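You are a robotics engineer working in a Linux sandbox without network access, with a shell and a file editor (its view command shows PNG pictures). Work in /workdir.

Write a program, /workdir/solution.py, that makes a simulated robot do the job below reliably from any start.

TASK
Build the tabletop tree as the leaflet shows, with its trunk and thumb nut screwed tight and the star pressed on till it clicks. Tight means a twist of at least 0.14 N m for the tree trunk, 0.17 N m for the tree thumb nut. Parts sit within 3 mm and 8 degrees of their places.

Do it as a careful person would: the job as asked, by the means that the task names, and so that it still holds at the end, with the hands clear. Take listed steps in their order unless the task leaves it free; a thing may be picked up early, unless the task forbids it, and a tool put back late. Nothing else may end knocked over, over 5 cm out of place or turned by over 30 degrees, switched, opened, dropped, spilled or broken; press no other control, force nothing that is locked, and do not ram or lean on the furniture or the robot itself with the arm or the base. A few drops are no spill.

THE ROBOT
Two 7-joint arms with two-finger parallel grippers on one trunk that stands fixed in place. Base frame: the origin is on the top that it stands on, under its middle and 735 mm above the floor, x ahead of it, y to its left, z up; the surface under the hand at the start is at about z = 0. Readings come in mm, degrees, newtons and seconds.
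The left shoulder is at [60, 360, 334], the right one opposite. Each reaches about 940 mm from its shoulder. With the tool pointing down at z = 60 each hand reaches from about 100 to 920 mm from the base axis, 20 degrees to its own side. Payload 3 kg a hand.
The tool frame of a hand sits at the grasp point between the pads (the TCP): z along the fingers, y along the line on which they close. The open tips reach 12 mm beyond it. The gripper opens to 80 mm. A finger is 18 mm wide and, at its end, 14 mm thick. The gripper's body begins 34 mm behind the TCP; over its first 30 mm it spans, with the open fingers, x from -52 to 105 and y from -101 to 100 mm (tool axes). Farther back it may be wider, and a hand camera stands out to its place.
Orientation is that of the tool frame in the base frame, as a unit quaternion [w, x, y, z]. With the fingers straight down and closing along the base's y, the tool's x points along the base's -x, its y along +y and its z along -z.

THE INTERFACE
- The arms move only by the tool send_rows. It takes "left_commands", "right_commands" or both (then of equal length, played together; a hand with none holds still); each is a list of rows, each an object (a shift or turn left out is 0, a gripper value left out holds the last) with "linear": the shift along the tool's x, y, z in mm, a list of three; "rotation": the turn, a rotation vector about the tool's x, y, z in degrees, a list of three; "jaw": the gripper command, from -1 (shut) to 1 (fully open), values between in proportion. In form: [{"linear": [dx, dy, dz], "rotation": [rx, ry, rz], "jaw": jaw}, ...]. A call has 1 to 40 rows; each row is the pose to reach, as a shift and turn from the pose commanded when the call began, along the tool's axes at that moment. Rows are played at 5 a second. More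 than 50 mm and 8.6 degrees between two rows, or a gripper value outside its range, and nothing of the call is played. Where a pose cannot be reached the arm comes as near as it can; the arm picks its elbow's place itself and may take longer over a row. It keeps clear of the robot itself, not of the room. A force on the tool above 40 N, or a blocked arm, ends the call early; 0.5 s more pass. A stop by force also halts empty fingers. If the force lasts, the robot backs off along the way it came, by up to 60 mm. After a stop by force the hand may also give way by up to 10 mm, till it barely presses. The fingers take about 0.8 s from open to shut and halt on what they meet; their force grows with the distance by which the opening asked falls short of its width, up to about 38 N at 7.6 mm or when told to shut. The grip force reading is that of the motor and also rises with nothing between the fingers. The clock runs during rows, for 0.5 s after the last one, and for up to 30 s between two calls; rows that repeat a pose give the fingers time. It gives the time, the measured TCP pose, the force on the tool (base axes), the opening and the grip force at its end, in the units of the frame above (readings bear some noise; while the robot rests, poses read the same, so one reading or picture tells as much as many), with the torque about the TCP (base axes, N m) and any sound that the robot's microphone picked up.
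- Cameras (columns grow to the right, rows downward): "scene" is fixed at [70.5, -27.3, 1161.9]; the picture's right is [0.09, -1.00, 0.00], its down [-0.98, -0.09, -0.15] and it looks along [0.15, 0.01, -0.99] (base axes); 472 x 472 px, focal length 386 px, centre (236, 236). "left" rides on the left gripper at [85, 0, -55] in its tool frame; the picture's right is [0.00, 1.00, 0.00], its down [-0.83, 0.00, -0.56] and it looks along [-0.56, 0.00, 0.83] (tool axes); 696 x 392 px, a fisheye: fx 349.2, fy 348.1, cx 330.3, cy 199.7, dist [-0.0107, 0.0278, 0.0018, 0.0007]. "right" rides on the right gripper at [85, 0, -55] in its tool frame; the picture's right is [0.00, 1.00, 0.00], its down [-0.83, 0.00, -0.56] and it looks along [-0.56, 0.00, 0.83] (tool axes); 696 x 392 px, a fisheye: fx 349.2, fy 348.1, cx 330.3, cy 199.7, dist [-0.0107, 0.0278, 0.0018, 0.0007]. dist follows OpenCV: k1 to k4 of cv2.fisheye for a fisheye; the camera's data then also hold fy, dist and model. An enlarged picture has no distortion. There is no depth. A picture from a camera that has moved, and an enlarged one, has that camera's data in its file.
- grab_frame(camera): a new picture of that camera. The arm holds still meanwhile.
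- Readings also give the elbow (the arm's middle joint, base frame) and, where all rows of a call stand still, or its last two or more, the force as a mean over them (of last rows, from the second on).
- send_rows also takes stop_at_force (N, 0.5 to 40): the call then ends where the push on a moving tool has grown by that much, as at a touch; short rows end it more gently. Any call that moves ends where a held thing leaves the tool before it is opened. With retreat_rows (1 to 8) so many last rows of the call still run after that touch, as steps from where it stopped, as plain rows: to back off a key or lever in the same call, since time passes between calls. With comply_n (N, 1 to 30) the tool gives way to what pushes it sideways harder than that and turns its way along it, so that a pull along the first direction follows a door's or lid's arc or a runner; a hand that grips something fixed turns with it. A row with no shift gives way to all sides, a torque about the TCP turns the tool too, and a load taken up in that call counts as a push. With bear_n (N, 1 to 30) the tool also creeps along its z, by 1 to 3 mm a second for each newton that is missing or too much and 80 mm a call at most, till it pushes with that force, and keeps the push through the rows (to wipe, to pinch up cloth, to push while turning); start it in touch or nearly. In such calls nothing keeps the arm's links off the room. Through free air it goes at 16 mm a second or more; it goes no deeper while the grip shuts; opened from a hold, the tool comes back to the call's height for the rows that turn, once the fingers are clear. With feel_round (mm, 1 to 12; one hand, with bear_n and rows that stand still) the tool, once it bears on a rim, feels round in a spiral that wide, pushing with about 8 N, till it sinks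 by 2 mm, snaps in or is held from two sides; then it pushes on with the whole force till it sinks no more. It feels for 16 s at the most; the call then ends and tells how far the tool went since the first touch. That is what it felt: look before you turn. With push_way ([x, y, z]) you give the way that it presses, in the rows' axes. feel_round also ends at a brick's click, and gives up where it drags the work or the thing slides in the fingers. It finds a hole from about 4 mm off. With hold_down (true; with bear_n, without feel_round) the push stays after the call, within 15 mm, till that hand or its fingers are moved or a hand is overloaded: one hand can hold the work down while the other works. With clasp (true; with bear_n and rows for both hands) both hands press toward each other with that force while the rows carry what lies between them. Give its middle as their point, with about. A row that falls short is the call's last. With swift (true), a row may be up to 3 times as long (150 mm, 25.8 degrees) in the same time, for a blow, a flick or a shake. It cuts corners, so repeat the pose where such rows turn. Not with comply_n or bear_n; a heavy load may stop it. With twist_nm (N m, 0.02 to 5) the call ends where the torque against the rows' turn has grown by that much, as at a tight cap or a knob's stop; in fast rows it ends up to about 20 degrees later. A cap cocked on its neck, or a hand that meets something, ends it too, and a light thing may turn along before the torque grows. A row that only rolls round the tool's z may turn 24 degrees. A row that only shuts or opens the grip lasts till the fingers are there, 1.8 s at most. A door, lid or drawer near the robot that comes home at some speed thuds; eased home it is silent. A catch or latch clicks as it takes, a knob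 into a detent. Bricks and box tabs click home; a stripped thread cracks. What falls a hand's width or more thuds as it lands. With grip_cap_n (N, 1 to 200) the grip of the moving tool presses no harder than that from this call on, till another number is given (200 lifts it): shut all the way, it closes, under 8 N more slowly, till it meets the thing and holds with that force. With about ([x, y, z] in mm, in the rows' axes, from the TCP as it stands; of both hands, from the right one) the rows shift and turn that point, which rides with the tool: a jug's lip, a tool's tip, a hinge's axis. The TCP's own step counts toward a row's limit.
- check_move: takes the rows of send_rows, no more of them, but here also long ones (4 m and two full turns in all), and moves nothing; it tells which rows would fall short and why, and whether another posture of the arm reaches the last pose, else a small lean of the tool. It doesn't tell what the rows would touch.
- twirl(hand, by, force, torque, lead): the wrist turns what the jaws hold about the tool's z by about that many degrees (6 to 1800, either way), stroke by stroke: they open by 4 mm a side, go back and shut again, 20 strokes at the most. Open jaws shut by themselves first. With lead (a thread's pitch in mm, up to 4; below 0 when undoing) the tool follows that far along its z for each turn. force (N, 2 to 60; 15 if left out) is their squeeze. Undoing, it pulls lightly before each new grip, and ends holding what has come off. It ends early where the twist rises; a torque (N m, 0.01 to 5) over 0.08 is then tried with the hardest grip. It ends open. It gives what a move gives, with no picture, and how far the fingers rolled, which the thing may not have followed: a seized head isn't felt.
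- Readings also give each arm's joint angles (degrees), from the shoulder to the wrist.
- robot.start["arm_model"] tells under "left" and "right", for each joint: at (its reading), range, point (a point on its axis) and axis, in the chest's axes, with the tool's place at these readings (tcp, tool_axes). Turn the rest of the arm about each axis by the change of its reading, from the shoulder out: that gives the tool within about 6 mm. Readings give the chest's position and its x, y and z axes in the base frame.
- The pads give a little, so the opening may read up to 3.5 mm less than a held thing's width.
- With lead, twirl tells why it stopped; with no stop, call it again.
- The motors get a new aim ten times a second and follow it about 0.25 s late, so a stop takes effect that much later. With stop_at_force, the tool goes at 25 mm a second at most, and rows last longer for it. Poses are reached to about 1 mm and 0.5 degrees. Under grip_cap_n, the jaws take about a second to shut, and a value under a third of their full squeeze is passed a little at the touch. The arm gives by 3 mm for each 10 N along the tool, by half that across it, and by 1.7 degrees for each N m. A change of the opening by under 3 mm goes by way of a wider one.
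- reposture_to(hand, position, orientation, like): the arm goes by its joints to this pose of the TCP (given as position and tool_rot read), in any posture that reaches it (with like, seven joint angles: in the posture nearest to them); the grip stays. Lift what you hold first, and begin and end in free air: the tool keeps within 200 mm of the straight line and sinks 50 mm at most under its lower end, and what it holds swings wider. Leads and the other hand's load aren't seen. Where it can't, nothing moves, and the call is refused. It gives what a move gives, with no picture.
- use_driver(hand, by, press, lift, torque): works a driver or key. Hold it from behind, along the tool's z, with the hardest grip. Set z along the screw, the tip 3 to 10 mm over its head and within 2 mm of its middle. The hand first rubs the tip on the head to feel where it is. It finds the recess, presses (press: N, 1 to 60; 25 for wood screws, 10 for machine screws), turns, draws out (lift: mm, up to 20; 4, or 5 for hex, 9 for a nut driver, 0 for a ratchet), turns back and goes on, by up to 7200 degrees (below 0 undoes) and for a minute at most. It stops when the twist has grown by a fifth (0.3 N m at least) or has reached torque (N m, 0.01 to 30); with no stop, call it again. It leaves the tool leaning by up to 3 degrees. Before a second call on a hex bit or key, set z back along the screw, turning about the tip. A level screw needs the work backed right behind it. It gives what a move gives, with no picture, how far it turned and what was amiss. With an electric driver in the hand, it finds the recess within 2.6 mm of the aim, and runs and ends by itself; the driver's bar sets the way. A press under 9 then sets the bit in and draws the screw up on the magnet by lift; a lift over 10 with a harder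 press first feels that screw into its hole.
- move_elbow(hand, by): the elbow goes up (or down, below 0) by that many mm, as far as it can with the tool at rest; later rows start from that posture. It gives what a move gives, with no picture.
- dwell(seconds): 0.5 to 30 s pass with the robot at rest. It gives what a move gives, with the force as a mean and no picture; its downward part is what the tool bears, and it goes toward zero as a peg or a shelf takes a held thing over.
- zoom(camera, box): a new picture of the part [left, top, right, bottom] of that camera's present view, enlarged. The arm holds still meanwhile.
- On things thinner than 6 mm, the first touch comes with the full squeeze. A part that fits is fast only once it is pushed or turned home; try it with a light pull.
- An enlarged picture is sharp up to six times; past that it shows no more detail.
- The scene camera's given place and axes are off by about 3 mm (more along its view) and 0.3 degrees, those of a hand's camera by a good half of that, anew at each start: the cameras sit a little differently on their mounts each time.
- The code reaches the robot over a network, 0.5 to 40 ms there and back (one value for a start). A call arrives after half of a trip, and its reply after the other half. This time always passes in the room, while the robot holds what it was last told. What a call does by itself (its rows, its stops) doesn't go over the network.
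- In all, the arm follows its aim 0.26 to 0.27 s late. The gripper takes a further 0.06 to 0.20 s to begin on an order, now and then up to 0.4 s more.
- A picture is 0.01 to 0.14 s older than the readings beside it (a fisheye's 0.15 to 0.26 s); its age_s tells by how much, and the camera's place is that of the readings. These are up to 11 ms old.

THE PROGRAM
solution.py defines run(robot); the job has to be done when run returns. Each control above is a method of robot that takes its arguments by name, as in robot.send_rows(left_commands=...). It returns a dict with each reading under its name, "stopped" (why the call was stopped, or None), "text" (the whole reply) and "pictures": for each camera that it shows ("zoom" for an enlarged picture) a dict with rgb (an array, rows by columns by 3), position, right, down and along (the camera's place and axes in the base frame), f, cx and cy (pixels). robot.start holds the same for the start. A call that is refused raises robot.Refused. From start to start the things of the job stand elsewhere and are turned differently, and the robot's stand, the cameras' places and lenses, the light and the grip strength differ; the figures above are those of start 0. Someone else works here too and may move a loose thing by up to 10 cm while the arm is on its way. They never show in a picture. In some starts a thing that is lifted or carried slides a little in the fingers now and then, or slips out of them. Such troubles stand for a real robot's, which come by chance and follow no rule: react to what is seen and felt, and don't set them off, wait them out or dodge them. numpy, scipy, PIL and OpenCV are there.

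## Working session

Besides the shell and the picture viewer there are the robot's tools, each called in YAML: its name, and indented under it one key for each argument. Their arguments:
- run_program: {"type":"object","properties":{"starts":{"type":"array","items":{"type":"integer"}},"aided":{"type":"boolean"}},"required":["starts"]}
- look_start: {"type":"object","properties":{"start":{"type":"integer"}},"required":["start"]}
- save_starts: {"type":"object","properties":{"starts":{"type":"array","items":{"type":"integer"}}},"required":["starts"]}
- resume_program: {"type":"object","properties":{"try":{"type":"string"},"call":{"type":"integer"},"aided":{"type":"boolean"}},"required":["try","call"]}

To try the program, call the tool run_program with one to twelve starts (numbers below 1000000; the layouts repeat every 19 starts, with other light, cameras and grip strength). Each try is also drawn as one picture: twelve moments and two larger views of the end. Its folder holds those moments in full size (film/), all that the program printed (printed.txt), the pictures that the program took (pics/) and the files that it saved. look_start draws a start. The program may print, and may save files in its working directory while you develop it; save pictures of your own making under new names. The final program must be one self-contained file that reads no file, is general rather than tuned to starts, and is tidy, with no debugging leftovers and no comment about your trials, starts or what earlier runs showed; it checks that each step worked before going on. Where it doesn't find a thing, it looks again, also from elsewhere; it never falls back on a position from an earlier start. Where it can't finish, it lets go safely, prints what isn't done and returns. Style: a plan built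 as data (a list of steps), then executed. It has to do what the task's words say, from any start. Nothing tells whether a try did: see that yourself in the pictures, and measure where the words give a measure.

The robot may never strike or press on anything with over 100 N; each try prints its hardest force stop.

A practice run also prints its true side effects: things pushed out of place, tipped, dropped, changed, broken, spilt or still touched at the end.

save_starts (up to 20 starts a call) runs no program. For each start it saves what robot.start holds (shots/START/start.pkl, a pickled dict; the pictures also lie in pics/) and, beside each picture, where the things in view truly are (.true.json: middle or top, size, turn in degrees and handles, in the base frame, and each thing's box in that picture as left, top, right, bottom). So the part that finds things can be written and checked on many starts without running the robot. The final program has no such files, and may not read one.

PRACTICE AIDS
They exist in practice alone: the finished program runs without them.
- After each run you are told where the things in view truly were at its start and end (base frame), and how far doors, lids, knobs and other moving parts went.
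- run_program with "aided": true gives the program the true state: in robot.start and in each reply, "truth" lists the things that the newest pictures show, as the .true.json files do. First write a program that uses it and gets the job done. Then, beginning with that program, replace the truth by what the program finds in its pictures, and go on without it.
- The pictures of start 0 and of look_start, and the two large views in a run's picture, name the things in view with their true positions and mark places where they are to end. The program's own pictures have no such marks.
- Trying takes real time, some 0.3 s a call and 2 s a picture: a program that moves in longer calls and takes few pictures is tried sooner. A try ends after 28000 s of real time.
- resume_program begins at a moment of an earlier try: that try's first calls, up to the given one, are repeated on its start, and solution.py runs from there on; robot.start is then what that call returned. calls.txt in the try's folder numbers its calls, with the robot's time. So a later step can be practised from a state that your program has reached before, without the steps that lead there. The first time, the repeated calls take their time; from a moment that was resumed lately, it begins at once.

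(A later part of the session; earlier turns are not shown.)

```bash
cd /workdir; cat src/g_world.py; cat devlog.py; cat build.py; cat tmp/ed.py; cat tmp/L.sh; nproc; free -g
```

```text
# ---------------------------------------------------------------- what is known of the table

# Where the left camera is, and its heading, in each survey. The right one mirrors it.
SURVEYS = [[(490, 230, 0), (250, 230, 0)], [(430, 40, -25), (330, 330, -60), (560, 200, -100)],
           [(380, 120, 70), (420, -60, -110), (300, 200, 40)]]
HALVES = [(70, 0, 335, 280), (325, 0, 590, 280)]


class World:
    """The arms, and the poses of all things as last seen. A pose that is not known is None."""

    def __init__(self, robot, parts):
        self.arms, self.parts = [Arm(robot, "left"), Arm(robot, "right")], parts
        self.base = Thing(BASE, None, "base", "wood", resting(BASE, UPRIGHT))
        self.fixtures = [Thing(MAST, UPRIGHT), *(Thing(COLUMN, shift(*arm.reach.shoulder[:2])) for arm in self.arms)]
        self.floor, self.surveys = None, itertools.cycle(SURVEYS)

    def things(self, without=None):
        return [thing for thing in [*self.fixtures, self.base, *self.parts] if thing.pose is not None and thing is not without]

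    def space(self, without=None):
        return self.floor and Space(self.things(without), self.floor)

    def other(self, arm):
        return self.arms[arm is self.arms[0]]

    def park(self, arm):
        rest = shift(330, 370 * arm.reach.side, 700) @ pointing(0, 0)
        if rows_between(arm.pose, rest) > 1:
            arm.travel(rest, self.space())

    def clear_for(self, arm):
        self.park(self.other(arm))

    def survey(self, spots):
        """Pictures of the whole table. The first ones also serve to calibrate the cameras."""
        views = []
        for arm in self.arms:
            self.clear_for(arm)
            own, ready = [], self.floor is not None
            for x, y, yaw in spots:
                tool = pointing(yaw * arm.reach.side, 24)
                arm.travel(shift(x, y * arm.reach.side, 520) @ shift(*-apply(tool, origin(arm.camera.mount))) @ tool,
                           self.space(), None if arm.part else 80)
                ready = ready or arm.calibrate()
                own += [arm.zoom(box) for box in HALVES]
            if self.floor is None:
                arm.camera.wood = wood_tint(own[arm.side == "right"::2])
            views += own
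        return views

    def look_for(self, *wanted):
        """Surveys the table, from further places if need be, till the wanted things are found."""
        held = [arm.part for arm in self.arms]
        due = next(part for part in self.parts if not part.placed)
        for spots in itertools.islice(self.surveys, len(SURVEYS)):
            views = self.survey(spots)
            if self.floor is None:
                self.floor = Floor(views)
                self.fixtures.append(Thing(LEAFLET, find_leaflet(views, self.floor)))
            loose = [part for part in self.parts if not part.placed and part not in held]
            if self.on_rod(self.parts[0]):
                self.find_tree(views)
            else:
                loose.append(self.base)
            for thing in loose:
                self.confirm(thing, views)
            if due in loose and due.pose is None and self.base.pose is not None:
                self.find_on_rod(due, views)
            for usual in (True, False):
                find([thing for thing in loose if thing.pose is None], views, self.floor, self.things(), usual)
            missing = [thing for thing in wanted if thing.pose is None and thing not in held]
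            if not missing:
                return
        if self.base in missing or due in missing:
            raise Trouble(f"the {missing[0].name} is not to be seen")

    def confirm(self, thing, views):
        """Finds a thing's pose anew where it was, and forgets it if the views show that it is not there."""
        if thing is not self.base and self.on_rod(thing):
            thing.pose = None
        if thing.pose is not None:
            others = self.things(thing)
            plain = [view for view in views if view.share(thing.shape, thing.pose, others) > 0.75]
            plain = sorted(plain, key=lambda view: -view.scale(thing.middle))[:2]
            if plain:
                score, pose = max((settle(thing, thing.pose, [view], self.floor, others) for view in plain), key=first)
                thing.pose = pose if score > FOUND else None

    def on_rod(self, thing):
        known = thing.pose is not None and self.base.pose is not None
        return known and norm((thing.middle - self.base.middle)[:2]) < 14

    def move_tree(self, change):
        for thing in [thing for thing in self.parts if self.on_rod(thing)] + [self.base]:
            thing.pose = change @ thing.pose

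    def find_tree(self, views):
        """Follows the tree if it has been moved."""
        shifts, trunk = grid(120, 120, 0), self.parts[0]
        near = sorted(views, key=lambda view: -view.share(TRUNK, trunk.pose) * view.scale(trunk.middle))[:3]
        scores = sum(sweep(thing.shape, thing.pose, view, shifts) for thing in (trunk, self.base) for view in near)
        self.move_tree(shift(*shifts[scores.argmax()]))
        boughs = [part for part in self.parts if part.placed and part.colour == "dark"]
        if boughs:
            turns = [self.about_rod(yaw) for yaw in range(-90, 90, 2)]
            best = search(boughs[0].shape, turns @ boughs[0].pose, near, grid(1.5, 1.5, 0))[0][1]
            yaw = heading(best @ inv(boughs[0].pose))
            self.move_tree(self.about_rod(yaw * (abs(yaw) > 7)))

    def about_rod(self, yaw):
        return self.base.pose @ turn(z=yaw) @ inv(self.base.pose)

    def seat(self, part):
        return self.base.pose @ part.seat

    def find_on_rod(self, part, views, span=200):
        """Looks for a part on the rod, at its seat or up to span above it, and tells whether it is there."""
        seat, others = self.seat(part), self.things(part)
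        views = sorted(views, key=lambda view: -view.share(part.shape, seat, others))[:2]
        yaws = range(-60, 61, 3) if len(part.twins) == 2 else [0]
        play = 12 if part.shape is COLLAR else 1.5
        shifts = grid(play, play, span / 2) + (0, 0, span / 2 - 2)
        shifts = shifts[shifts[:, 2] < BASE_TOP + TRUNK_TOP - part.seat[2, 3]]
        rough = search(part.shape, [seat @ turn(z=yaw) for yaw in yaws], views, shifts, others)[0][1]
        fits = [fit(part.shape, start, views, (2, 2, 3, 2, 2, 3), 2.5, others) for start in (seat, rough)]
        score, pose = max(((likeness(part, pose, views, others), pose) for pose in fits), key=lambda item: item[0])
        if score > FOUND:
            part.pose = pose
        return score > FOUND

    def stereo(self, arm, thing, tool, margin, without=None):
        """Two pictures of a thing, from places to either side of a pose of the tool."""
        space, others = self.space(), self.things(without or thing)
        across = unit(tool[:3, 1] * (1, 1, 0))
        along, views = np.cross(across, (0, 0, 1)), []
        for side in sorted((-1, 1), key=lambda side: side * across @ (origin(tool) - origin(arm.pose))):
            offsets = [side * a * across + b * along for a in (20, 40, 60, 85) for b in (0, -35, 35, -70, 70)]
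            tools = np.array([shift(*offset) @ tool for offset in offsets])
            tools[:, 2, 3] += space.headroom(arm, tools)
            shares = [Eye(arm.camera, pose, arm.riders(pose)).share(thing.shape, thing.pose, others) for pose in tools]
            detours = norm(tools[:, :3, 3] - origin(tool) - side * 45 * across)
            costs = space.rate(arm.reach, tools, arm.read("finger_gap"), rises=[0])[0]
            best = np.argmax(np.array(shares) - detours / 500 - np.minimum(costs / 20, 5))
            arm.travel(tools[best], space)
            views.append(arm.look(thing, margin))
        return views

    def sight(self, arm, part, tool):
        """Finds a loose part anew from close by."""
        views, others = self.stereo(arm, part, tool, 12), self.things(part)
        centre = shift(*part.middle)
        turned = [centre @ turn(z=yaw) @ inv(centre) @ part.pose for yaw in (0, -3, 3, -6, 6)]
        rough = search(part.shape, turned, views, grid(10, 10, 6), others)[0][1]
        score, pose = settle(part, rough, views, self.floor, others)
        part.pose = pose if score > FOUND else None
        if part.pose is None:
            raise Trouble(f"the {part.name} is not where it was")

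    def sight_tip(self, arm, tool):
        """Finds the tip that the held part goes on, and with it the tree."""
        trunk = self.parts[0]
        self.move_tree(shift(z=self.floor.at(self.base.middle) % CLUTTER_TOP - self.base.pose[2, 3]))
        tip = Thing(ROD_TIP if self.on_rod(trunk) else STUD, self.seat(trunk))
        views = self.stereo(arm, tip, tool, 14, trunk)
        others = self.things(trunk)
        tiles = [shift(*tile) @ tip.pose for tile in grid(12, 12, 0, step=6)]
        starts = [tip.pose] + [pose for _, pose in search(tip.shape, tiles, views, grid(3, 3, 0, step=0.75), others)[:6]]
        fits = [fit(tip.shape, start, views, (2, 2, 1, 0.01, 0.01, 0.01), 1.5, others) for start in starts]
        scores = [agreement(tip.shape, pose, views, others) - 0.04 * (index > 0) for index, pose in enumerate(fits)]
        if max(scores) < 0.45:
            raise Trouble("the tree is not where it was")
        pose = fits[np.argmax(scores)]
        self.move_tree(shift(*origin(pose) - origin(tip.pose)))

    def sight_held(self, arm):
        """Finds how the part sits in the fingers now."""
        held = arm.riders(arm.pose)[1]
        view = arm.look(held, 8)
        view.screens = view.screens[:1]
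        pads, pose = view.tool @ shift(z=PAD), view.tool @ inv(arm.hold.tool)
        spread = (2, 0.3, 1, 0.3, 1.5, 0.3)
        tipped = [pads @ turn(y=pitch) @ inv(pads) @ pose for pitch in range(-20, 21, 2)]
        slid = search(held.shape, tipped, [view], grid(9, 0, 9, step=1) @ pads[:3, :3].T)[0][1]
        fits = [fit(held.shape, start, [view], spread, 2, frame=pads) for start in (pose, slid)]
        scores = [agreement(held.shape, pose, [view]) - doubt for pose, doubt in zip(fits, (0, 0.05))]
        if max(scores) > 0.4:
            arm.hold = Hold(inv(fits[np.argmax(scores)]) @ view.tool, arm.hold.width)


"""dev instrumentation: logs calls, truth errors, saves states for resume, replay records"""
import numpy as np, pickle, time, os, json, traceback, functools, sys
np.set_printoptions(precision=1,suppress=True,linewidth=200)
class Abort(BaseException): pass
class Proxy:
    def __init__(s,robot,log):
        s.r=robot; s.start=robot.start; s.Refused=robot.Refused; s.n=0; s.log=log; s.truth=robot.start.get('truth') or []; s.t=robot.start.get('t'); s.hook=None
        s.rec=open('rec.pkl','wb'); pickle.dump(robot.start,s.rec)
    def __getattr__(s,name):
        def f(**k):
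            if os.path.exists('/workdir/tmp/abort') or os.path.exists('/workdir/tmp/abort%d'%os.getpid()): raise Abort()
            if s.hook: s.hook(name,k)
            s.n+=1
            try: r=getattr(s.r,name)(**k)
            except s.Refused as e:
                s.log('  #%d %s REFUSED %s'%(s.n,name,e)); pickle.dump((name,k,str(e)),s.rec); raise
            pickle.dump((name,k,{a:b for a,b in r.items() if a!='pictures'}),s.rec); s.rec.flush()
            if name=='zoom': s.truth=r.get('truth') or []
            s.t=r.get('t',s.t)
            h=k.get('hand') or ('left' if 'left_commands' in k else 'right' if 'right_commands' in k else None)
            ex=' | '.join(l for l in r['text'].split('\n') if not l.startswith(('left_','right_','chest','t:','left ','right ')) or 'out of reach' in l)
            o=' '.join('%s=%s'%(a[:5],b) for a,b in k.items() if not a.endswith('commands') and a not in('hand','push_way','position','orientation','like','hold_down'))
            if name in('dwell',): s.log('  #%d dwell'%s.n); return r
            ex=ex.replace('the force on the tool changed by as much as was asked','FORCE').replace("; the commanded pose now lies on the row's line, as far along as the tool got",'').replace('stopped in row','ST')
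            if h and h+'_position' in r:
                s.log('  #%d %s %s n%d %s p%s F%s Tz%.2f gap%.1f q%s %s'%(s.n,name[:5],h[0],len(k.get(h+'_commands',())),o or '',r[h+'_position'],r[h+'_wrist_force'],r[h+'_ft_torque'][2],r[h+'_finger_gap'],np.round(r[h+'_joint angles'][3:]).astype(int).tolist(),ex[:260]))
            else: s.log('  #%d %s %s %s'%(s.n,name,o,ex[:200] if name!='zoom' else ''))
            return r
        return f
def snapshot(job):
    return dict(parts=[(p.pose,p.placed) for p in job.parts],base=job.base.pose,fix=[(a.camera.fix,a.camera.wood) for a in job.arms],floor=job.floor and vars(job.floor),leaf=job.fixtures[3].pose if len(job.fixtures)>3 else None)
def restore(G,job,S):
    for p,(pose,pl) in zip(job.parts,S['parts']): p.pose,p.placed=pose,pl
    job.base.pose=S['base']
    for a,(f,w) in zip(job.arms,S['fix']): a.camera.fix,a.camera.wood=f,w
    job.floor=G['Floor'].__new__(G['Floor']); vars(job.floor).update(S['floor']); job.fixtures.append(G['Thing'](G['LEAFLET'],S['leaf']))
def instrument(G,P,log,cfg={}):
    Job,World,Arm=G['Job'],G['World'],G['Arm']; origin,heading,lean,inv,untwist=(G[k] for k in('origin','heading','lean','inv','untwist'))
    def terr(name,mid,pose):
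        T=[t for t in P.truth if t['name'].endswith(name)]
        if not T: return 'no truth'
        t=min(T,key=lambda t:np.linalg.norm(mid-t['centre']))
        return 'err %s yaw %.1f tilt %.1f/%s'%(mid-t['centre'],G['wrap'](heading(pose)-t['yaw'],180),lean(pose),t['tilt'])+(' tyaw %s'%t['yaw'] if name=='base' else '')
    def show(t): return '%s None'%t.name if t.pose is None else '%s %s y%.1f %s'%(t.name,t.middle,heading(t.pose),terr(t.name,t.middle,t.pose))
    def way(w): return None if w is None else '%s c%.1f hold%s w%.0f at%s short%.0f'%(w.arm.side,w.cost,untwist(w.hold.tool@inv(G['pointing'](0,0))),w.hold.width,origin(w.pose),w.short)
    def wrapm(C,name,after=None,before=None):
        if not hasattr(C,name): return
        f=getattr(C,name)
        @functools.wraps(f)
        def g(s,*a,**k):
            c=time.process_time()
            if before: before(s,*a,**k)
            try: r=f(s,*a,**k)
            except G['Trouble'] as e:
                log('%s TROUBLE %s'%(name,e)); raise
            if after: log('%s [cpu %.1f] %s'%(name,time.process_time()-c,after(s,r,*a,**k)))
            return r
        setattr(C,name,g)
    like=G['likeness']; last=[]
    def likeness(*a): r=like(*a); last.append(round(float(r),2)); return r
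    G['likeness']=likeness
    agr=G['agreement']; lasta=[]
    def agreement(*a): r=agr(*a); lasta.append(round(float(r),2)); return r
    G['agreement']=agreement
    wrapm(Arm,'calibrate',lambda s,r:'%s %s %s %s'%(s.side,r,untwist(s.camera.fix),lasta[-1]))
    wrapm(World,'look_for',lambda s,r,*a:' | '.join('%s %s'%(t.name,'None' if t.pose is None else np.round(t.middle)) for t in [s.base]+s.parts if not getattr(t,'placed',0)))
    wrapm(World,'sight',lambda s,r,arm,part,*a:show(part)+' like %s'%last[-3:])
    wrapm(World,'sight_tip',lambda s,r,*a:show(s.base)+' agr %s'%lasta[-2:]+' trunk '+terr('trunk',s.base.middle+[0,0,111.5],s.base.pose))
    prev=[None]
    def held(s,r,arm):
        t=arm.riders(arm.pose)[1]; return 'change %s %s agr %s'%(untwist(inv(prev[0])@arm.hold.tool),terr(arm.part.name,t.middle,t.pose),lasta[-2:])
    wrapm(World,'sight_held',held,lambda s,arm:prev.__setitem__(0,arm.hold.tool))
    wrapm(World,'find_on_rod',lambda s,r,part,*a:'%s %s miss %s like %s'%(r,show(part),untwist(inv(s.seat(part))@part.pose) if part.pose is not None else None,last[-2:]))
    wrapm(Job,'improve',lambda s,r,part:'%s: take %s / put %s'%(part.name,way(r[0]),way(r[1])))
    wrapm(Job,'take',lambda s,r,part,*a,**k:part.name)
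    wrapm(Job,'enter',lambda s,r,arm:'%s peck %s'%(way(r),origin(r.pose)-origin(s.seat(arm.part))))
    wrapm(Job,'pressing',lambda s,r,*a:way(r))
    wrapm(Job,'regrip',lambda s,r,*a:way(r))
    wrapm(Job,'lower',lambda s,r,arm,tool,*a:'%s left %.1f'%(r,arm.pose[2,3]-tool[2,3]))
    wrapm(Job,'twist',lambda s,r,*a:'%.3f'%r)
    wrapm(Job,'hand_over',lambda s,r,*a:'',lambda s,*a:log('HANDOVER'))
    def step(s,action,part,*a):
        i=s.parts.index(part); log('STEP %d %s (after call %d)'%(i,part.name,P.n)); pickle.dump(snapshot(s),open('state%d.pkl'%i,'wb'))
        if i==cfg.get('stop'): raise Abort()
    wrapm(Job,'carry_out',lambda s,r,*a:str(r),step)
def main(G,robot,cfg):
    os.makedirs('/workdir/tmp/live',exist_ok=True)
    f=open('log.txt','w'); live=open('/workdir/tmp/live/%d_%d.txt'%(time.time()%100000,os.getpid()),'w'); t0=time.time(); P=None
    def log(m):
        for o in (f,live): o.write('%4.0f %5.0f %s\n'%(time.time()-t0,P.t if P else 0,m)); o.flush()
    P=Proxy(robot,log); instrument(G,P,log,cfg)
    G['print']=lambda *a:(log('PRINT '+' '.join(map(str,a))),print(*a))
    try:
        if cfg.get('script'):
            D=dict(G); D.update(P=P,log=log,cfg=cfg,restore=restore,G=G); exec(cfg['script'],D)
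        elif cfg.get('state'):
            plan=G['make_plan'](); job=G['Job'](P,[s[1] for s in plan])
            restore(G,job,pickle.load(open(cfg['state'],'rb')))
            for st in plan:
                if not st[1].placed and not job.carry_out(*st): break
            job.withdraw()
        else: G['_run'](P)
    except Abort: log('ABORT')
    except Exception: log(traceback.format_exc()); print(traceback.format_exc()[-600:])
    import resource; log('END cpu %.0f rss %.0f'%(time.process_time(),resource.getrusage(0).ru_maxrss/1000))
"""python3 build.py [final | key=value ...]  (script=FILE, state=FILE, stop=N)"""
import sys,glob
src=''.join(open(f).read() for f in sorted(glob.glob('/workdir/src/[a-z]_*.py')))
if sys.argv[1:]!=['final']:
    cfg=dict(a.split('=',1) for a in sys.argv[1:])
    if 'script' in cfg: cfg['script']=open(cfg['script']).read()
    if 'stop' in cfg: cfg['stop']=int(cfg['stop'])
    src+="\n\n_run = run\ndef run(robot):\n    import sys; sys.path.insert(0,'/workdir'); import devlog\n    devlog.main(globals(),robot,%r)\n"%cfg
compile(src,'solution.py','exec'); open('/workdir/solution.py','w').write(src); print(len(src.split('\n')),'lines')

def sub(f,a,b):
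    f='/workdir/src/'+[x for x in __import__('os').listdir('/workdir/src') if x.startswith(f) and x.endswith('.py')][0]
    s=open(f).read(); assert s.count(a)==1,(f,a,s.count(a)); open(f,'w').write(s.replace(a,b))
def between(f,a,b,new):
    f='/workdir/src/'+[x for x in __import__('os').listdir('/workdir/src') if x.startswith(f) and x.endswith('.py')][0]
    s=open(f).read(); i=s.index(a); j=s.index(b,i) if b else len(s); open(f,'w').write(s[:i]+new+s[j:])
#!/bin/bash
# L.sh run from to [width]: call lines without zoom/dwell
awk -v a=$2 -v b=$3 '{ if ($3 ~ /^#/) { n=substr($3,2)+0 } } n>=a && n<=b' /workdir/runs/$1/log.txt | grep -v -e zoom -e dwell | cut -c12- | sed -e 's/send_ //' -e 's/  */ /g' -e 's/, /,/g' -e 's/stop_=/s/' -e 's/ (\(left\|right\) hand)//' -e 's/the torque against.*/TWIST/' -e 's/ q\[[^]]*,\([-0-9]*\)\]/ j\1/' | cut -c1-${4:-130}
2
               total        used        free      shared  buff/cache   available
Mem:               3           0           3           0           0           3
Swap:              0           0           0
```

```bash
cd /workdir; cat src/a_geometry.py; ls runs
```

```text
"""Builds the tabletop tree with two arms, from the pictures of the hand cameras.

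Lengths are in mm, angles in degrees, poses are 4 x 4 matrices in the base frame.
"""
import collections
import contextlib
import functools
import itertools
import re
from dataclasses import dataclass, field, replace

import cv2
import numpy as np
from scipy.spatial import ConvexHull
from scipy.spatial.transform import Rotation

# ---------------------------------------------------------------- poses


def make_pose(axes, place):
    pose = np.eye(4)
    pose[:3, :3], pose[:3, 3] = axes, place
    return pose


def shift(x=0.0, y=0.0, z=0.0):
    return make_pose(np.eye(3), (x, y, z))


def twist(step):
    """The pose of a shift and a rotation vector, given as six numbers."""
    return make_pose(cv2.Rodrigues(np.radians(np.array(step[3:], float)))[0], step[:3])


def untwist(pose):
    return np.r_[pose[:3, 3], Rotation.from_matrix(pose[:3, :3]).as_rotvec(degrees=True)]


def turn(x=0.0, y=0.0, z=0.0):
    return twist([0, 0, 0, x, y, z])


def inv(pose):
    return make_pose(pose[:3, :3].T, -pose[:3, :3].T @ pose[:3, 3])


def apply(pose, points):
    return np.asarray(points, float) @ pose[:3, :3].T + pose[:3, 3]


def origin(pose):
    return pose[:3, 3].copy()


def heading(pose):
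    return np.degrees(np.arctan2(pose[1, 0], pose[0, 0]))


def lean(pose):
    return np.degrees(np.arccos(np.clip(pose[2, 2], -1, 1)))


def wrap(angle, period=360):
    return (angle + period / 2) % period - period / 2


def first(item):
    return item[0]


def norm(vectors):
    return np.sqrt(np.einsum("...i,...i", vectors, vectors))


def unit(vectors):
    return vectors / (norm(vectors)[..., None] + 1e-12)


def pointing(yaw, pitch):
    """Fingers down, the camera behind them as seen along yaw. Pitch raises the camera."""
    return turn(z=yaw) @ turn(y=180 + pitch)


002_start1
003_start0
004_start0
005_start0
006_start0
007_start0
008_start0
009_start0
010_start0
011_start0
012_start0
013_start0
014_start0
014_start1
014_start15
014_start17
014_start2
014_start8
015_start0
015_start19
015_start38
016_start0
016_start13
016_start2
016_start7
017_start0
017_start11
017_start13
017_start2
017_start7
018_start0
018_start11
018_start13
018_start16
018_start17
018_start18
018_start2
018_start7
019_start0
019_start13
019_start16
019_start17
019_start18
019_start2
019_start7
020_start100
020_start126
020_start149
020_start19
020_start55
020_start56
020_start59
020_start83
```

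```bash
cd /workdir; cat tmp/t12.py tmp/t13.py; grep -n "twirl" runs/020_start100/log.txt | cut -c1-420; grep -n "twirl" runs/020_start55/log.txt | cut -c1-420
```

```text
import pickle,sys,numpy as np
from scipy.spatial.transform import Rotation
def recs(d):
    f=open(d+'/rec.pkl','rb'); st=pickle.load(f); R=[]
    try:
        while 1: R.append(pickle.load(f))
    except EOFError: return st,R
d,a,b=sys.argv[1],int(sys.argv[2]),int(sys.argv[3]); st,R=recs('runs/'+d); h='right'; D=[]
for i,(n,k,r) in enumerate(R,1):
    if i<a or i>b or isinstance(r,str) or n=='zoom': continue
    if n!='dwell':
        if D: print('   dwell Tz',[x[0][2] for x in D],'T',np.mean([x[0] for x in D],0).round(2),'F',np.mean([x[1] for x in D],0).round(1),end=''); D=[]
        h=k.get('hand') or ('left' if 'left_commands' in k else 'right')
        M=Rotation.from_quat(np.roll(r[h+'_tool_rot'],-1)).as_matrix()
        if 'bear_n' in k or n=='twirl' or len(k.get(h+'_commands',()))==1: print('\n',i,n[:2],'yaw %.1f'%np.degrees(np.arctan2(M[1,1],M[0,1])),r[h+'_position'],'Tz',r[h+'_ft_torque'][2],'g',r[h+'_finger_gap'],'ST' if r['stopped'] else '',end='')
    else: D.append((r[h+'_ft_torque'],r[h+'_wrist_force']))
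print()
exec(open('/workdir/tw.py').read())
d,a,b=sys.argv[1],int(sys.argv[2]),int(sys.argv[3]); st2,R=recs('runs/'+d)
for i,(n,k,r) in enumerate(R,1):
    if i<a or i>b or isinstance(r,str) or n in('zoom','dwell'): continue
    h=k.get('hand') or ('left' if 'left_commands' in k else 'right')
    print(i,n[:5],h[0],np.round(r[h+'_position']).astype(int),'q',np.round(r[h+'_joint angles']).astype(int),'like',np.round(k['like']).astype(int) if 'like' in k else '',np.round(k['position']).astype(int) if 'like' in k else '','t',r['t'],'ST' if r['stopped'] else '')
81: 597   160   #70 twirl l n0 by=720.0 force=20 lead=1 p[369.8, 40.3, 221.0] F[-0.1, 1.2, 0.3] Tz0.01 gap12.1 q[146, 2, 42, -46] fingers rolled: 720.0 | strokes: 6
83: 811   207   #72 twirl l n0 by=720.0 force=20 lead=1 p[369.9, 40.1, 220.0] F[-0.3, 0.7, -0.4] Tz0.00 gap12.1 q[145, 3, 43, -34] fingers rolled: 514.0 | strokes: 6 | stopped: it turns too hard, or the strokes slip, at about 0.17 N m
894:4251  1298   #719 twirl REFUSED the controller broke the call off; the robot may have moved
901:4276  1356 PRINT thumb nut: twirl was refused: the controller broke the call off; the robot may have moved
962:4937  1492   #782 twirl l n0 by=720.0 force=20 lead=1 p[366.2, 46.7, 229.8] F[0.2, 0.3, 0.5] Tz0.00 gap36.1 q[146, 5, 44, -48] fingers rolled: 720.0 | strokes: 6
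964:5412  1544   #784 twirl l n0 by=720.0 force=20 lead=1 p[366.1, 46.8, 227.5] F[-0.9, 0.4, -0.6] Tz0.00 gap36.1 q[147, 5, 42, -48] fingers rolled: 720.0 | strokes: 6
966:5676  1574   #786 twirl l n0 by=720.0 force=20 lead=1 p[366.2, 46.3, 228.0] F[0.5, 0.3, 0.1] Tz0.01 gap36.6 q[146, 4, 43, -45] fingers rolled: 57.0 | strokes: 4 | stopped: it turns too hard, or the strokes slip, at about 0.43 N m
110: 741   205   #98 twirl r n0 by=720.0 force=20 lead=1 p[369.7, -110.0, 219.1] F[0.6, 0.9, 0.7] Tz-0.03 gap12.3 q[154, 20, 44, 114] fingers rolled: 720.0 | strokes: 5
113: 973   257   #101 twirl r n0 by=720.0 force=20 lead=1 p[372.5, -110.8, 217.6] F[0.9, -0.3, -0.3] Tz0.00 gap11.8 q[154, 13, 42, 38] fingers rolled: 445.0 | strokes: 7 | stopped: it turns too hard, or the strokes slip, at about 0.18 N m
858:3968  1317   #685 twirl l n0 by=720.0 force=20 lead=1 p[369.3, -109.0, 227.3] F[0.1, 0.0, -0.3] Tz0.01 gap37.6 q[123, -5, 48, -45] fingers rolled: 720.0 | strokes: 6
860:4399  1360   #687 twirl l n0 by=720.0 force=20 lead=1 p[369.5, -108.9, 225.3] F[0.2, 0.4, -0.6] Tz-0.02 gap37.6 q[122, -29, 52, -209] fingers rolled: 720.0 | strokes: 5
```

```bash
cd /workdir; python3 tmp/t12.py 020_start100 786 900 | cut -c1-170 | head -48; python3 tmp/t13.py 020_start100 712 722; python3 tmp/t13.py 020_start55 683 692
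```

```text
 786 tw yaw 2.8 [366.2, 46.3, 228.0] Tz 0.01 g 36.6 ST
 789 se yaw 0.2 [366.4, 46.5, 223.2] Tz 0.0 g 23.2 
 790 se yaw 0.2 [366.4, 46.5, 223.2] Tz 0.04 g 23.2 
 791 se yaw -0.9 [366.2, 46.5, 223.2] Tz -0.09 g 23.2 ST   dwell Tz [-0.03, -0.07, -0.04, -0.01] T [ 0.02  0.06 -0.04] F [-0.2 -0.2  0.4]
 796 se yaw -1.0 [366.3, 46.5, 223.2] Tz -0.02 g 23.2 ST   dwell Tz [-0.03, -0.01, -0.03, 0.0] T [-0.02 -0.01 -0.02] F [-0.  -0.4  0.1]
 801 se yaw -1.3 [366.3, 46.4, 223.2] Tz -0.06 g 23.1 ST   dwell Tz [-0.05, -0.02, -0.03, 0.01] T [-0.    0.04 -0.02] F [-0.2 -0.2 -0.2]
 806 se yaw -1.2 [366.3, 46.4, 223.2] Tz -0.09 g 23.1 ST   dwell Tz [-0.07, -0.02, -0.04, 0.01] T [ 0.03  0.06 -0.03] F [-0.2 -0.3  0.5]
 811 se yaw -1.5 [366.2, 46.4, 223.2] Tz -0.05 g 23.1 ST   dwell Tz [-0.06, 0.0, -0.02, -0.02] T [-0.   -0.01 -0.02] F [0.2 0.  0.4]
 816 se yaw -1.1 [366.2, 46.4, 223.3] Tz 0.01 g 37.0 
 818 se yaw 0.2 [366.3, 47.4, 223.2] Tz -0.03 g 23.0 
 819 se yaw 0.2 [366.4, 47.3, 223.2] Tz -0.02 g 23.0 
 820 se yaw -0.2 [366.2, 47.4, 223.2] Tz -0.16 g 23.0 ST   dwell Tz [-0.1, -0.09, -0.01, -0.04] T [-0.02 -0.02 -0.06] F [ 0.6 -0.7  0.1]
 825 se yaw -0.4 [366.3, 47.3, 223.2] Tz -0.07 g 23.0 ST   dwell Tz [0.01, 0.01, 0.02, 0.01] T [0.02 0.02 0.01] F [ 0.1 -0.7 -0.2]
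 830 se yaw -0.7 [366.3, 47.2, 223.2] Tz -0.05 g 23.0 ST   dwell Tz [-0.08, -0.02, 0.0, 0.02] T [-0.03 -0.04 -0.02] F [ 0.4 -0.7 -0.1]
 835 se yaw -0.8 [366.3, 47.1, 223.1] Tz -0.08 g 23.0 ST   dwell Tz [-0.05, -0.04, -0.03, 0.03] T [ 0.01  0.02 -0.02] F [0.  0.3 0.4]
 840 se yaw -1.0 [366.3, 47.0, 223.1] Tz 0.0 g 23.0 ST   dwell Tz [-0.01, 0.0, 0.04, 0.03] T [-0.02 -0.03  0.02] F [ 0.6 -0.2  0.3]
 845 se yaw -0.8 [366.2, 47.0, 223.2] Tz -0.02 g 37.1 
 847 se yaw -0.0 [366.2, 46.9, 223.3] Tz 0.0 g 23.1 
 848 se yaw 0.1 [366.4, 46.7, 223.2] Tz 0.06 g 23.1 
 849 se yaw -0.3 [366.3, 46.7, 223.2] Tz -0.11 g 23.1 ST   dwell Tz [-0.09, -0.03, 0.02, 0.08] T [-0.03 -0.01 -0.  ] F [ 0.3 -0.4 -0.2]
 854 se yaw -0.3 [366.4, 46.6, 223.2] Tz -0.08 g 23.1 ST   dwell Tz [-0.03, -0.03, -0.07, 0.02] T [ 0.   -0.02 -0.03] F [-0.2 -0.4 -0.2]
 859 se yaw -0.5 [366.4, 46.5, 223.2] Tz -0.07 g 23.1 ST   dwell Tz [-0.05, -0.03, -0.03, -0.03] T [-0.    0.01 -0.04] F [ 0.4 -0.5  0.4]
 864 se yaw -0.6 [366.4, 46.5, 223.2] Tz -0.04 g 23.1 ST   dwell Tz [-0.01, -0.01, 0.01, -0.02] T [-0.01  0.02 -0.01] F [ 0.  -0.4  0.1]
 869 se yaw -0.6 [366.4, 46.4, 223.2] Tz -0.06 g 23.1 ST   dwell Tz [-0.1, -0.05, -0.07, -0.02] T [-0.01 -0.02 -0.06] F [ 0.2 -0.5 -0.2]
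 874 se yaw -0.6 [366.3, 46.4, 223.2] Tz -0.01 g 37.2 
 876 se yaw -0.2 [366.3, 46.4, 223.4] Tz 0.0 g 23.0 
 877 se yaw -0.2 [366.4, 46.3, 223.4] Tz -0.05 g 23.0 
 878 se yaw -0.4 [366.3, 46.4, 223.4] Tz -0.09 g 23.0 ST   dwell Tz [-0.1, -0.05, -0.07, -0.04] T [-0.01 -0.04 -0.06] F [ 0.  -0.3 -0.4]
 883 se yaw -0.6 [366.4, 46.3, 223.4] Tz -0.06 g 23.0 ST   dwell Tz [-0.05, -0.03, -0.06, -0.03] T [-0.02  0.06 -0.04] F [-0.2 -0.3  0.6]
 888 se yaw -0.6 [366.4, 46.2, 223.3] Tz -0.06 g 23.0 ST   dwell Tz [0.02, 0.0, 0.02, 0.03] T [0.02 0.1  0.02] F [ 0.  -0.2  0.2]
 893 se yaw -1.0 [366.4, 46.2, 223.3] Tz -0.07 g 23.0 ST   dwell Tz [-0.09, -0.02, -0.01, -0.02] T [-0.03  0.01 -0.03] F [ 0.1 -0.4 -0.1]
 898 se yaw -1.1 [366.4, 46.1, 223.3] Tz -0.03 g 23.0 ST
712 send_ l [372  38 246] q [ 36 -10  10 144   2  46 -46] like   t 1287.0 ST
713 send_ l [373  37 251] q [ 36 -10   9 143   2  47 -46] like   t 1287.9 
714 send_ l [373  38 247] q [ 36 -10   9 144   2  46 -46] like   t 1290.1 ST
715 send_ l [373  40 249] q [ 36 -11   9 144   2  47 -46] like   t 1291.0 
716 send_ l [372  39 243] q [ 36 -10  10 144   2  46 -46] like   t 1293.6 
717 send_ l [372  39 230] q [ 36  -8  10 145   2  44 -46] like   t 1297.0 ST
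718 send_ l [372  38 230] q [ 36  -8  10 145   2  44 -45] like   t 1298.3 ST
720 send_ l [371  37 277] q [ 31 -13  15 141   4  52 -47] like   t 1348.8 ST
721 send_ r [420 -14  97] q [ 24  28   3 125  64  69  27] like   t 1349.9 
722 send_ r [420 -13 198] q [ 23  15   3 128  61  74  36] like   t 1351.7 
683 send_ l [ 369 -110  229] q [ 54  10   2 122   0  48 -48] like   t 1264.6 ST
684 send_ l [ 369 -110  229] q [ 54  10   2 122   0  48 -48] like   t 1265.9 ST
685 twirl l [ 369 -109  227] q [ 35  10  22 123  -5  48 -45] like   t 1316.8 
686 send_ l [ 368 -109  226] q [ 35  10  22 123  -5  48 -45] like   t 1317.8 
687 twirl l [ 370 -109  225] q [  -8   24   68  122  -29   52 -209] like   t 1360.2 
688 send_ l [ 370 -108  225] q [ -15   89  102  116  -84  100 -209] like   t 1361.7 
689 send_ l [ 369 -109  276] q [ -13   88  107  114  -81  105 -209] like   t 1362.9 
690 repos l [366 -88 236] q [ -12   79   99  113  -76  106 -194] like [  -9   47   72  107  -54  110 -140] [441  51 208] t 1364.7 ST
691 send_ r [ 417 -164   98] q [  7  24   2 133  51  75  20] like   t 1365.8 
692 send_ r [ 418 -164  192] q [  7  10   1 136  49  82  28] like   t 1367.8 
```

```bash
cd /workdir; grep -n -m3 "foot\|bear_=8" runs/020_start59/log.txt | cut -c1-100; python3 tmp/t12.py 020_start59 85 175 | cut -c1-150 | head -40;  python3 tmp/t12.py 020_start55 110 175 | cut -c1-150 | head -14
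```

```text
104:1068   282   #93 send_ r n5 bear_=8 p[428.3, 37.6, 56.4] F[-2.3, -2.1, 9.2] Tz-0.01 gap27.1 q[10
105:1082   285   #94 send_ r n7 bear_=8 twist=0.2 p[428.1, 36.6, 56.3] F[-2.8, -3.8, 8.1] Tz0.15 gap
111:1106   291   #99 send_ r n7 bear_=8 twist=0.2 p[427.5, 35.7, 56.2] F[0.6, -1.0, 8.9] Tz0.13 gap2

 92 se yaw -105.1 [428.3, 37.6, 56.4] Tz -0.02 g 27.1 
 93 se yaw -105.1 [428.3, 37.6, 56.4] Tz -0.01 g 27.1 
 94 se yaw -112.7 [428.1, 36.6, 56.3] Tz 0.15 g 27.1    dwell Tz [0.15, 0.1, 0.1, 0.07] T [-0.02  0.07  0.1 ] F [-2.3 -3.2  8.6]
 99 se yaw -120.8 [427.5, 35.7, 56.2] Tz 0.13 g 27.1    dwell Tz [0.14, 0.15, 0.15, 0.1] T [0.01 0.06 0.14] F [-0.  -1.4  7.9]
 104 se yaw -125.7 [427.1, 35.2, 56.0] Tz 0.24 g 27.0    dwell Tz [0.1, 0.11, 0.09, 0.14] T [ 0.06 -0.04  0.11] F [-0.5 -1.8  7.4]
 109 se yaw -133.2 [426.5, 34.5, 55.3] Tz 0.09 g 27.0    dwell Tz [0.12, 0.08, 0.15, 0.13] T [ 0.08 -0.07  0.12] F [-0.8 -1.5  7.5]
 114 se yaw -133.4 [425.3, 34.4, 52.1] Tz 0.02 g 41.1 
 120 se yaw -120.2 [427.3, 36.9, 57.4] Tz 0.05 g 26.9 
 121 se yaw -120.2 [427.4, 37.0, 57.3] Tz 0.0 g 26.9 
 122 se yaw -127.7 [427.4, 35.8, 56.7] Tz 0.19 g 27.2    dwell Tz [0.14, 0.12, 0.1, 0.07] T [0.02 0.05 0.11] F [-2.5 -4.3  8.8]
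 127 se yaw -135.8 [426.4, 35.2, 56.0] Tz 0.25 g 27.2    dwell Tz [0.16, 0.12, 0.03, 0.04] T [0.07 0.   0.09] F [-0.9 -0.8  7.4]
 132 se yaw -137.0 [426.5, 34.8, 55.8] Tz -0.03 g 27.2 ST   dwell Tz [-0.05, 0.03, -0.02, 0.01] T [-0.03 -0.   -0.01] F [ 0.4 -1.  -0.5]
 137 se yaw -137.1 [426.6, 34.8, 55.6] Tz -0.03 g 27.2 ST   dwell Tz [0.02, 0.01, 0.0, 0.0] T [-0.01  0.01  0.01] F [ 0.3 -0.7 -0.4]
 142 se yaw -137.0 [426.5, 34.9, 55.6] Tz -0.05 g 41.3 
 150 se yaw -90.2 [425.0, 39.8, 58.7] Tz 0.01 g 27.0 
 151 se yaw -90.1 [425.0, 39.8, 58.6] Tz 0.01 g 27.0 
 152 se yaw -90.4 [425.2, 39.8, 58.6] Tz -0.08 g 27.2 ST   dwell Tz [-0.06, -0.03, -0.01, 0.01] T [ 0.02 -0.01 -0.02] F [ 0.5  0.1 -0.4]
 157 se yaw -90.7 [425.3, 39.7, 58.3] Tz 0.06 g 27.2 ST   dwell Tz [0.05, 0.06, 0.05, 0.08] T [ 0.01 -0.02  0.06] F [-0.6  0.4  0.4]
 162 se yaw -90.9 [425.7, 39.9, 58.0] Tz 0.0 g 27.2 ST   dwell Tz [0.03, 0.06, 0.03, 0.05] T [ 0.01 -0.    0.04] F [ 0.4 -0.7  0.5]
 167 se yaw -91.2 [425.8, 39.9, 57.9] Tz -0.08 g 27.2 ST   dwell Tz [-0.02, -0.03, 0.02, 0.03] T [-0.02  0.01 -0.  ] F [ 0.6  0.4 -0.1]
 172 se yaw -91.1 [425.8, 39.9, 57.9] Tz 0.0 g 41.2 

 118 se yaw -74.8 [377.4, -106.1, 58.2] Tz 0.0 g 26.7 
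 119 se yaw -74.8 [377.5, -106.2, 58.2] Tz 0.01 g 26.7 
 120 se yaw -82.8 [377.7, -107.5, 58.2] Tz 0.09 g 26.7    dwell Tz [0.04, 0.07, 0.05, 0.04] T [0.01 0.04 0.05] F [0.1 1.9 8. ]
 125 se yaw -90.5 [377.9, -108.7, 57.8] Tz 0.21 g 26.7    dwell Tz [0.16, 0.14, 0.13, 0.16] T [0.04 0.03 0.15] F [0.2 1.7 8.4]
 130 se yaw -93.0 [377.9, -109.2, 57.8] Tz 0.21 g 26.7    dwell Tz [0.21, 0.17, 0.15, 0.16] T [0.02 0.03 0.17] F [-0.2  1.4  8.8]
 135 se yaw -94.4 [377.7, -109.5, 58.0] Tz 0.22 g 26.7    dwell Tz [0.21, 0.24, 0.2, 0.19] T [0.05 0.03 0.21] F [-0.6  1.7  9.2]
 140 se yaw -95.0 [377.1, -108.3, 55.6] Tz 0.02 g 40.6 
 142 se yaw -95.0 [401.6, -110.1, 55.5] Tz -0.02 g 79.9    dwell Tz [-0.02] T [-0.03  0.03 -0.02] F [ 0.2 -0.3  0.2]   dwell Tz [0.01] T [-0.02  0.02 
 155 se yaw -77.7 [485.7, 19.2, 25.3] Tz 0.01 g 50.3    dwell Tz [0.0] T [-0.01 -0.02  0.  ] F [-0.6  0.4 -0.7]   dwell Tz [0.0] T [-0.01 -0.01  0.  ]
 175 se yaw -29.8 [366.5, -112.6, 140.4] Tz 0.02 g 60.2 
```

```bash
cd /workdir; grep -e "#71[789] " runs/020_start100/log.txt | cut -c1-60; for d in runs/020_*; do echo $d; grep -B1 " twirl " $d/log.txt | grep -v '^--' | awk '{ if ($4=="twirl") printf "  real %d sim %d %s %s\n", $1-p, $2-q, $7, substr($0,index($0,"q["),150); p=$1; q=$2 }'; done; cat tmp/t14.py; python3 - <<'E'
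import pickle
st=pickle.load(open('/workdir/runs/020_start100/rec.pkl','rb'))
print(st['arm_model']['left']['range'],st['arm_model']['right']['range'])
E
```

```text
3753  1297   #717 send_ l n21 stop_=4 p[371.7, 38.7, 229.8] 
3766  1298   #718 send_ l n9 stop_=4 p[371.7, 38.5, 229.8] F
4251  1298   #719 twirl REFUSED the controller broke the cal
runs/020_start100
  real 226 sim 49 by=720.0 q[146, 2, 42, -46] fingers rolled: 720.0 | strokes: 6
  real 210 sim 46 by=720.0 q[145, 3, 43, -34] fingers rolled: 514.0 | strokes: 6 | stopped: it turns too hard, or the strokes slip, at about 0.17 N m
  real 485 sim 0 controller 4251  1298   #719 twirl REFUSED the controller broke the call off; the robot may have moved
  real 436 sim 51 by=720.0 q[146, 5, 44, -48] fingers rolled: 720.0 | strokes: 6
  real 468 sim 51 by=720.0 q[147, 5, 42, -48] fingers rolled: 720.0 | strokes: 6
  real 255 sim 29 by=720.0 q[146, 4, 43, -45] fingers rolled: 57.0 | strokes: 4 | stopped: it turns too hard, or the strokes slip, at about 0.43 N m
runs/020_start126
  real 220 sim 48 by=720.0 q[129, -3, 44, -40] fingers rolled: 720.0 | strokes: 6
  real 213 sim 48 by=720.0 q[129, -4, 44, -39] fingers rolled: 720.0 | strokes: 6
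  real 201 sim 49 by=720.0 q[128, -4, 45, -39] fingers rolled: 720.0 | strokes: 6
  real 63 sim 28 by=432.0 q[128, -3, 45, 32] fingers rolled: 432.0 | strokes: 4
runs/020_start149
  real 195 sim 48 by=720.0 q[147, 2, 43, -41] fingers rolled: 720.0 | strokes: 6
  real 170 sim 40 by=603.1393200595535 q[147, 4, 42, 20] fingers rolled: 603.0 | strokes: 5
  real 183 sim 50 by=720.0 q[147, 4, 42, -41] fingers rolled: 720.0 | strokes: 6
  real 169 sim 40 by=644.7796389497155 q[148, 6, 42, 61] fingers rolled: 645.0 | strokes: 5
  real 86 sim 39 by=432.0 q[147, 3, 41, 30] fingers rolled: 432.0 | strokes: 6
runs/020_start19
  real 176 sim 40 by=720.0 q[158, 27, 46, 118] fingers rolled: 720.0 | strokes: 5
runs/020_start55
  real 173 sim 40 by=720.0 q[154, 20, 44, 114] fingers rolled: 720.0 | strokes: 5
  real 206 sim 46 by=720.0 q[154, 13, 42, 38] fingers rolled: 445.0 | strokes: 7 | stopped: it turns too hard, or the strokes slip, at about 0.18 N m
  real 354 sim 51 by=720.0 q[123, -5, 48, -45] fingers rolled: 720.0 | strokes: 6
  real 422 sim 42 by=720.0 q[122, -29, 52, -209] fingers rolled: 720.0 | strokes: 5
runs/020_start56
  real 158 sim 39 by=720.0 q[158, 26, 46, 119] fingers rolled: 720.0 | strokes: 5
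runs/020_start59
  real 209 sim 47 by=720.0 q[128, -5, 46, -38] fingers rolled: 720.0 | strokes: 6
  real 209 sim 48 by=720.0 q[128, -5, 46, -39] fingers rolled: 720.0 | strokes: 6
  real 164 sim 39 by=615.7071391149948 q[127, -5, 46, 38] fingers rolled: 616.0 | strokes: 5
  real 201 sim 48 by=720.0 q[128, -2, 46, -40] fingers rolled: 720.0 | strokes: 6
  real 209 sim 49 by=720.0 q[128, -4, 46, -39] fingers rolled: 720.0 | strokes: 6
  real 188 sim 48 by=720.0 q[128, -3, 46, -39] fingers rolled: 720.0 | strokes: 6
  real 196 sim 48 by=720.0 q[128, -5, 45, -38] fingers rolled: 720.0 | strokes: 6
  real 139 sim 49 by=716.0519228905282 q[128, -4, 45, -43] fingers rolled: 716.0 | strokes: 6
  real 120 sim 49 by=720.0 q[128, -3, 45, -40] fingers rolled: 720.0 | strokes: 6
  real 78 sim 47 by=720.0 q[128, -4, 46, -38] fingers rolled: 720.0 | strokes: 6
  real 49 sim 28 by=453.76187855397984 q[127, -4, 46, 54] fingers rolled: 454.0 | strokes: 4
runs/020_start83
  real 207 sim 48 by=720.0 q[147, 2, 42, -42] fingers rolled: 720.0 | strokes: 6
  real 297 sim 66 by=720.0 q[147, 2, 43, -42] fingers rolled: 720.0 | strokes: 10
  real 173 sim 39 by=620.7816348920569 q[146, 4, 42, 38] fingers rolled: 621.0 | strokes: 5
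  real 220 sim 49 by=720.0 q[147, 3, 41, -42] fingers rolled: 720.0 | strokes: 6
  real 93 sim 29 by=496.3317458823333 q[147, 5, 42, 93] fingers rolled: 496.0 | strokes: 4
import pickle,glob,numpy as np
for d in sorted(glob.glob('runs/020_*'))+['runs/019_start2']:
    f=open(d+'/rec.pkl','rb'); last=dict(pickle.load(f)); i=0; c=0
    try:
        while 1:
            n,k,r=pickle.load(f); i+=1
            if isinstance(r,str) or n=='zoom': continue
            if n=='twirl' and c<5:
                h=k['hand']; c+=1; q0,q1=(np.round(x[h+'_joint angles']).astype(int) for x in (last,r))
                print(d[-6:],i,h[0],round(k['by']),'q3',q0[2],q1[2],'q7',q0[6],q1[6],r['text'].split('strokes: ')[1][:1],'dt %.0f'%(r['t']-last['t']),'dp',np.round(np.subtract(r[h+'_position'],last[h+'_position']),1),(r['stopped'] or '')[-22:])
            last=r
    except EOFError: pass
[[-164.0, 164.0], [-99.0, 99.0], [-164.0, 164.0], [6.0, 174.0], [-164.0, 164.0], [-33.0, 179.0], [-209.0, 119.0]] [[-164.0, 164.0], [-99.0, 99.0], [-164.0, 164.0], [6.0, 174.0], [-164.0, 164.0], [-33.0, 179.0], [-209.0, 119.0]]
```

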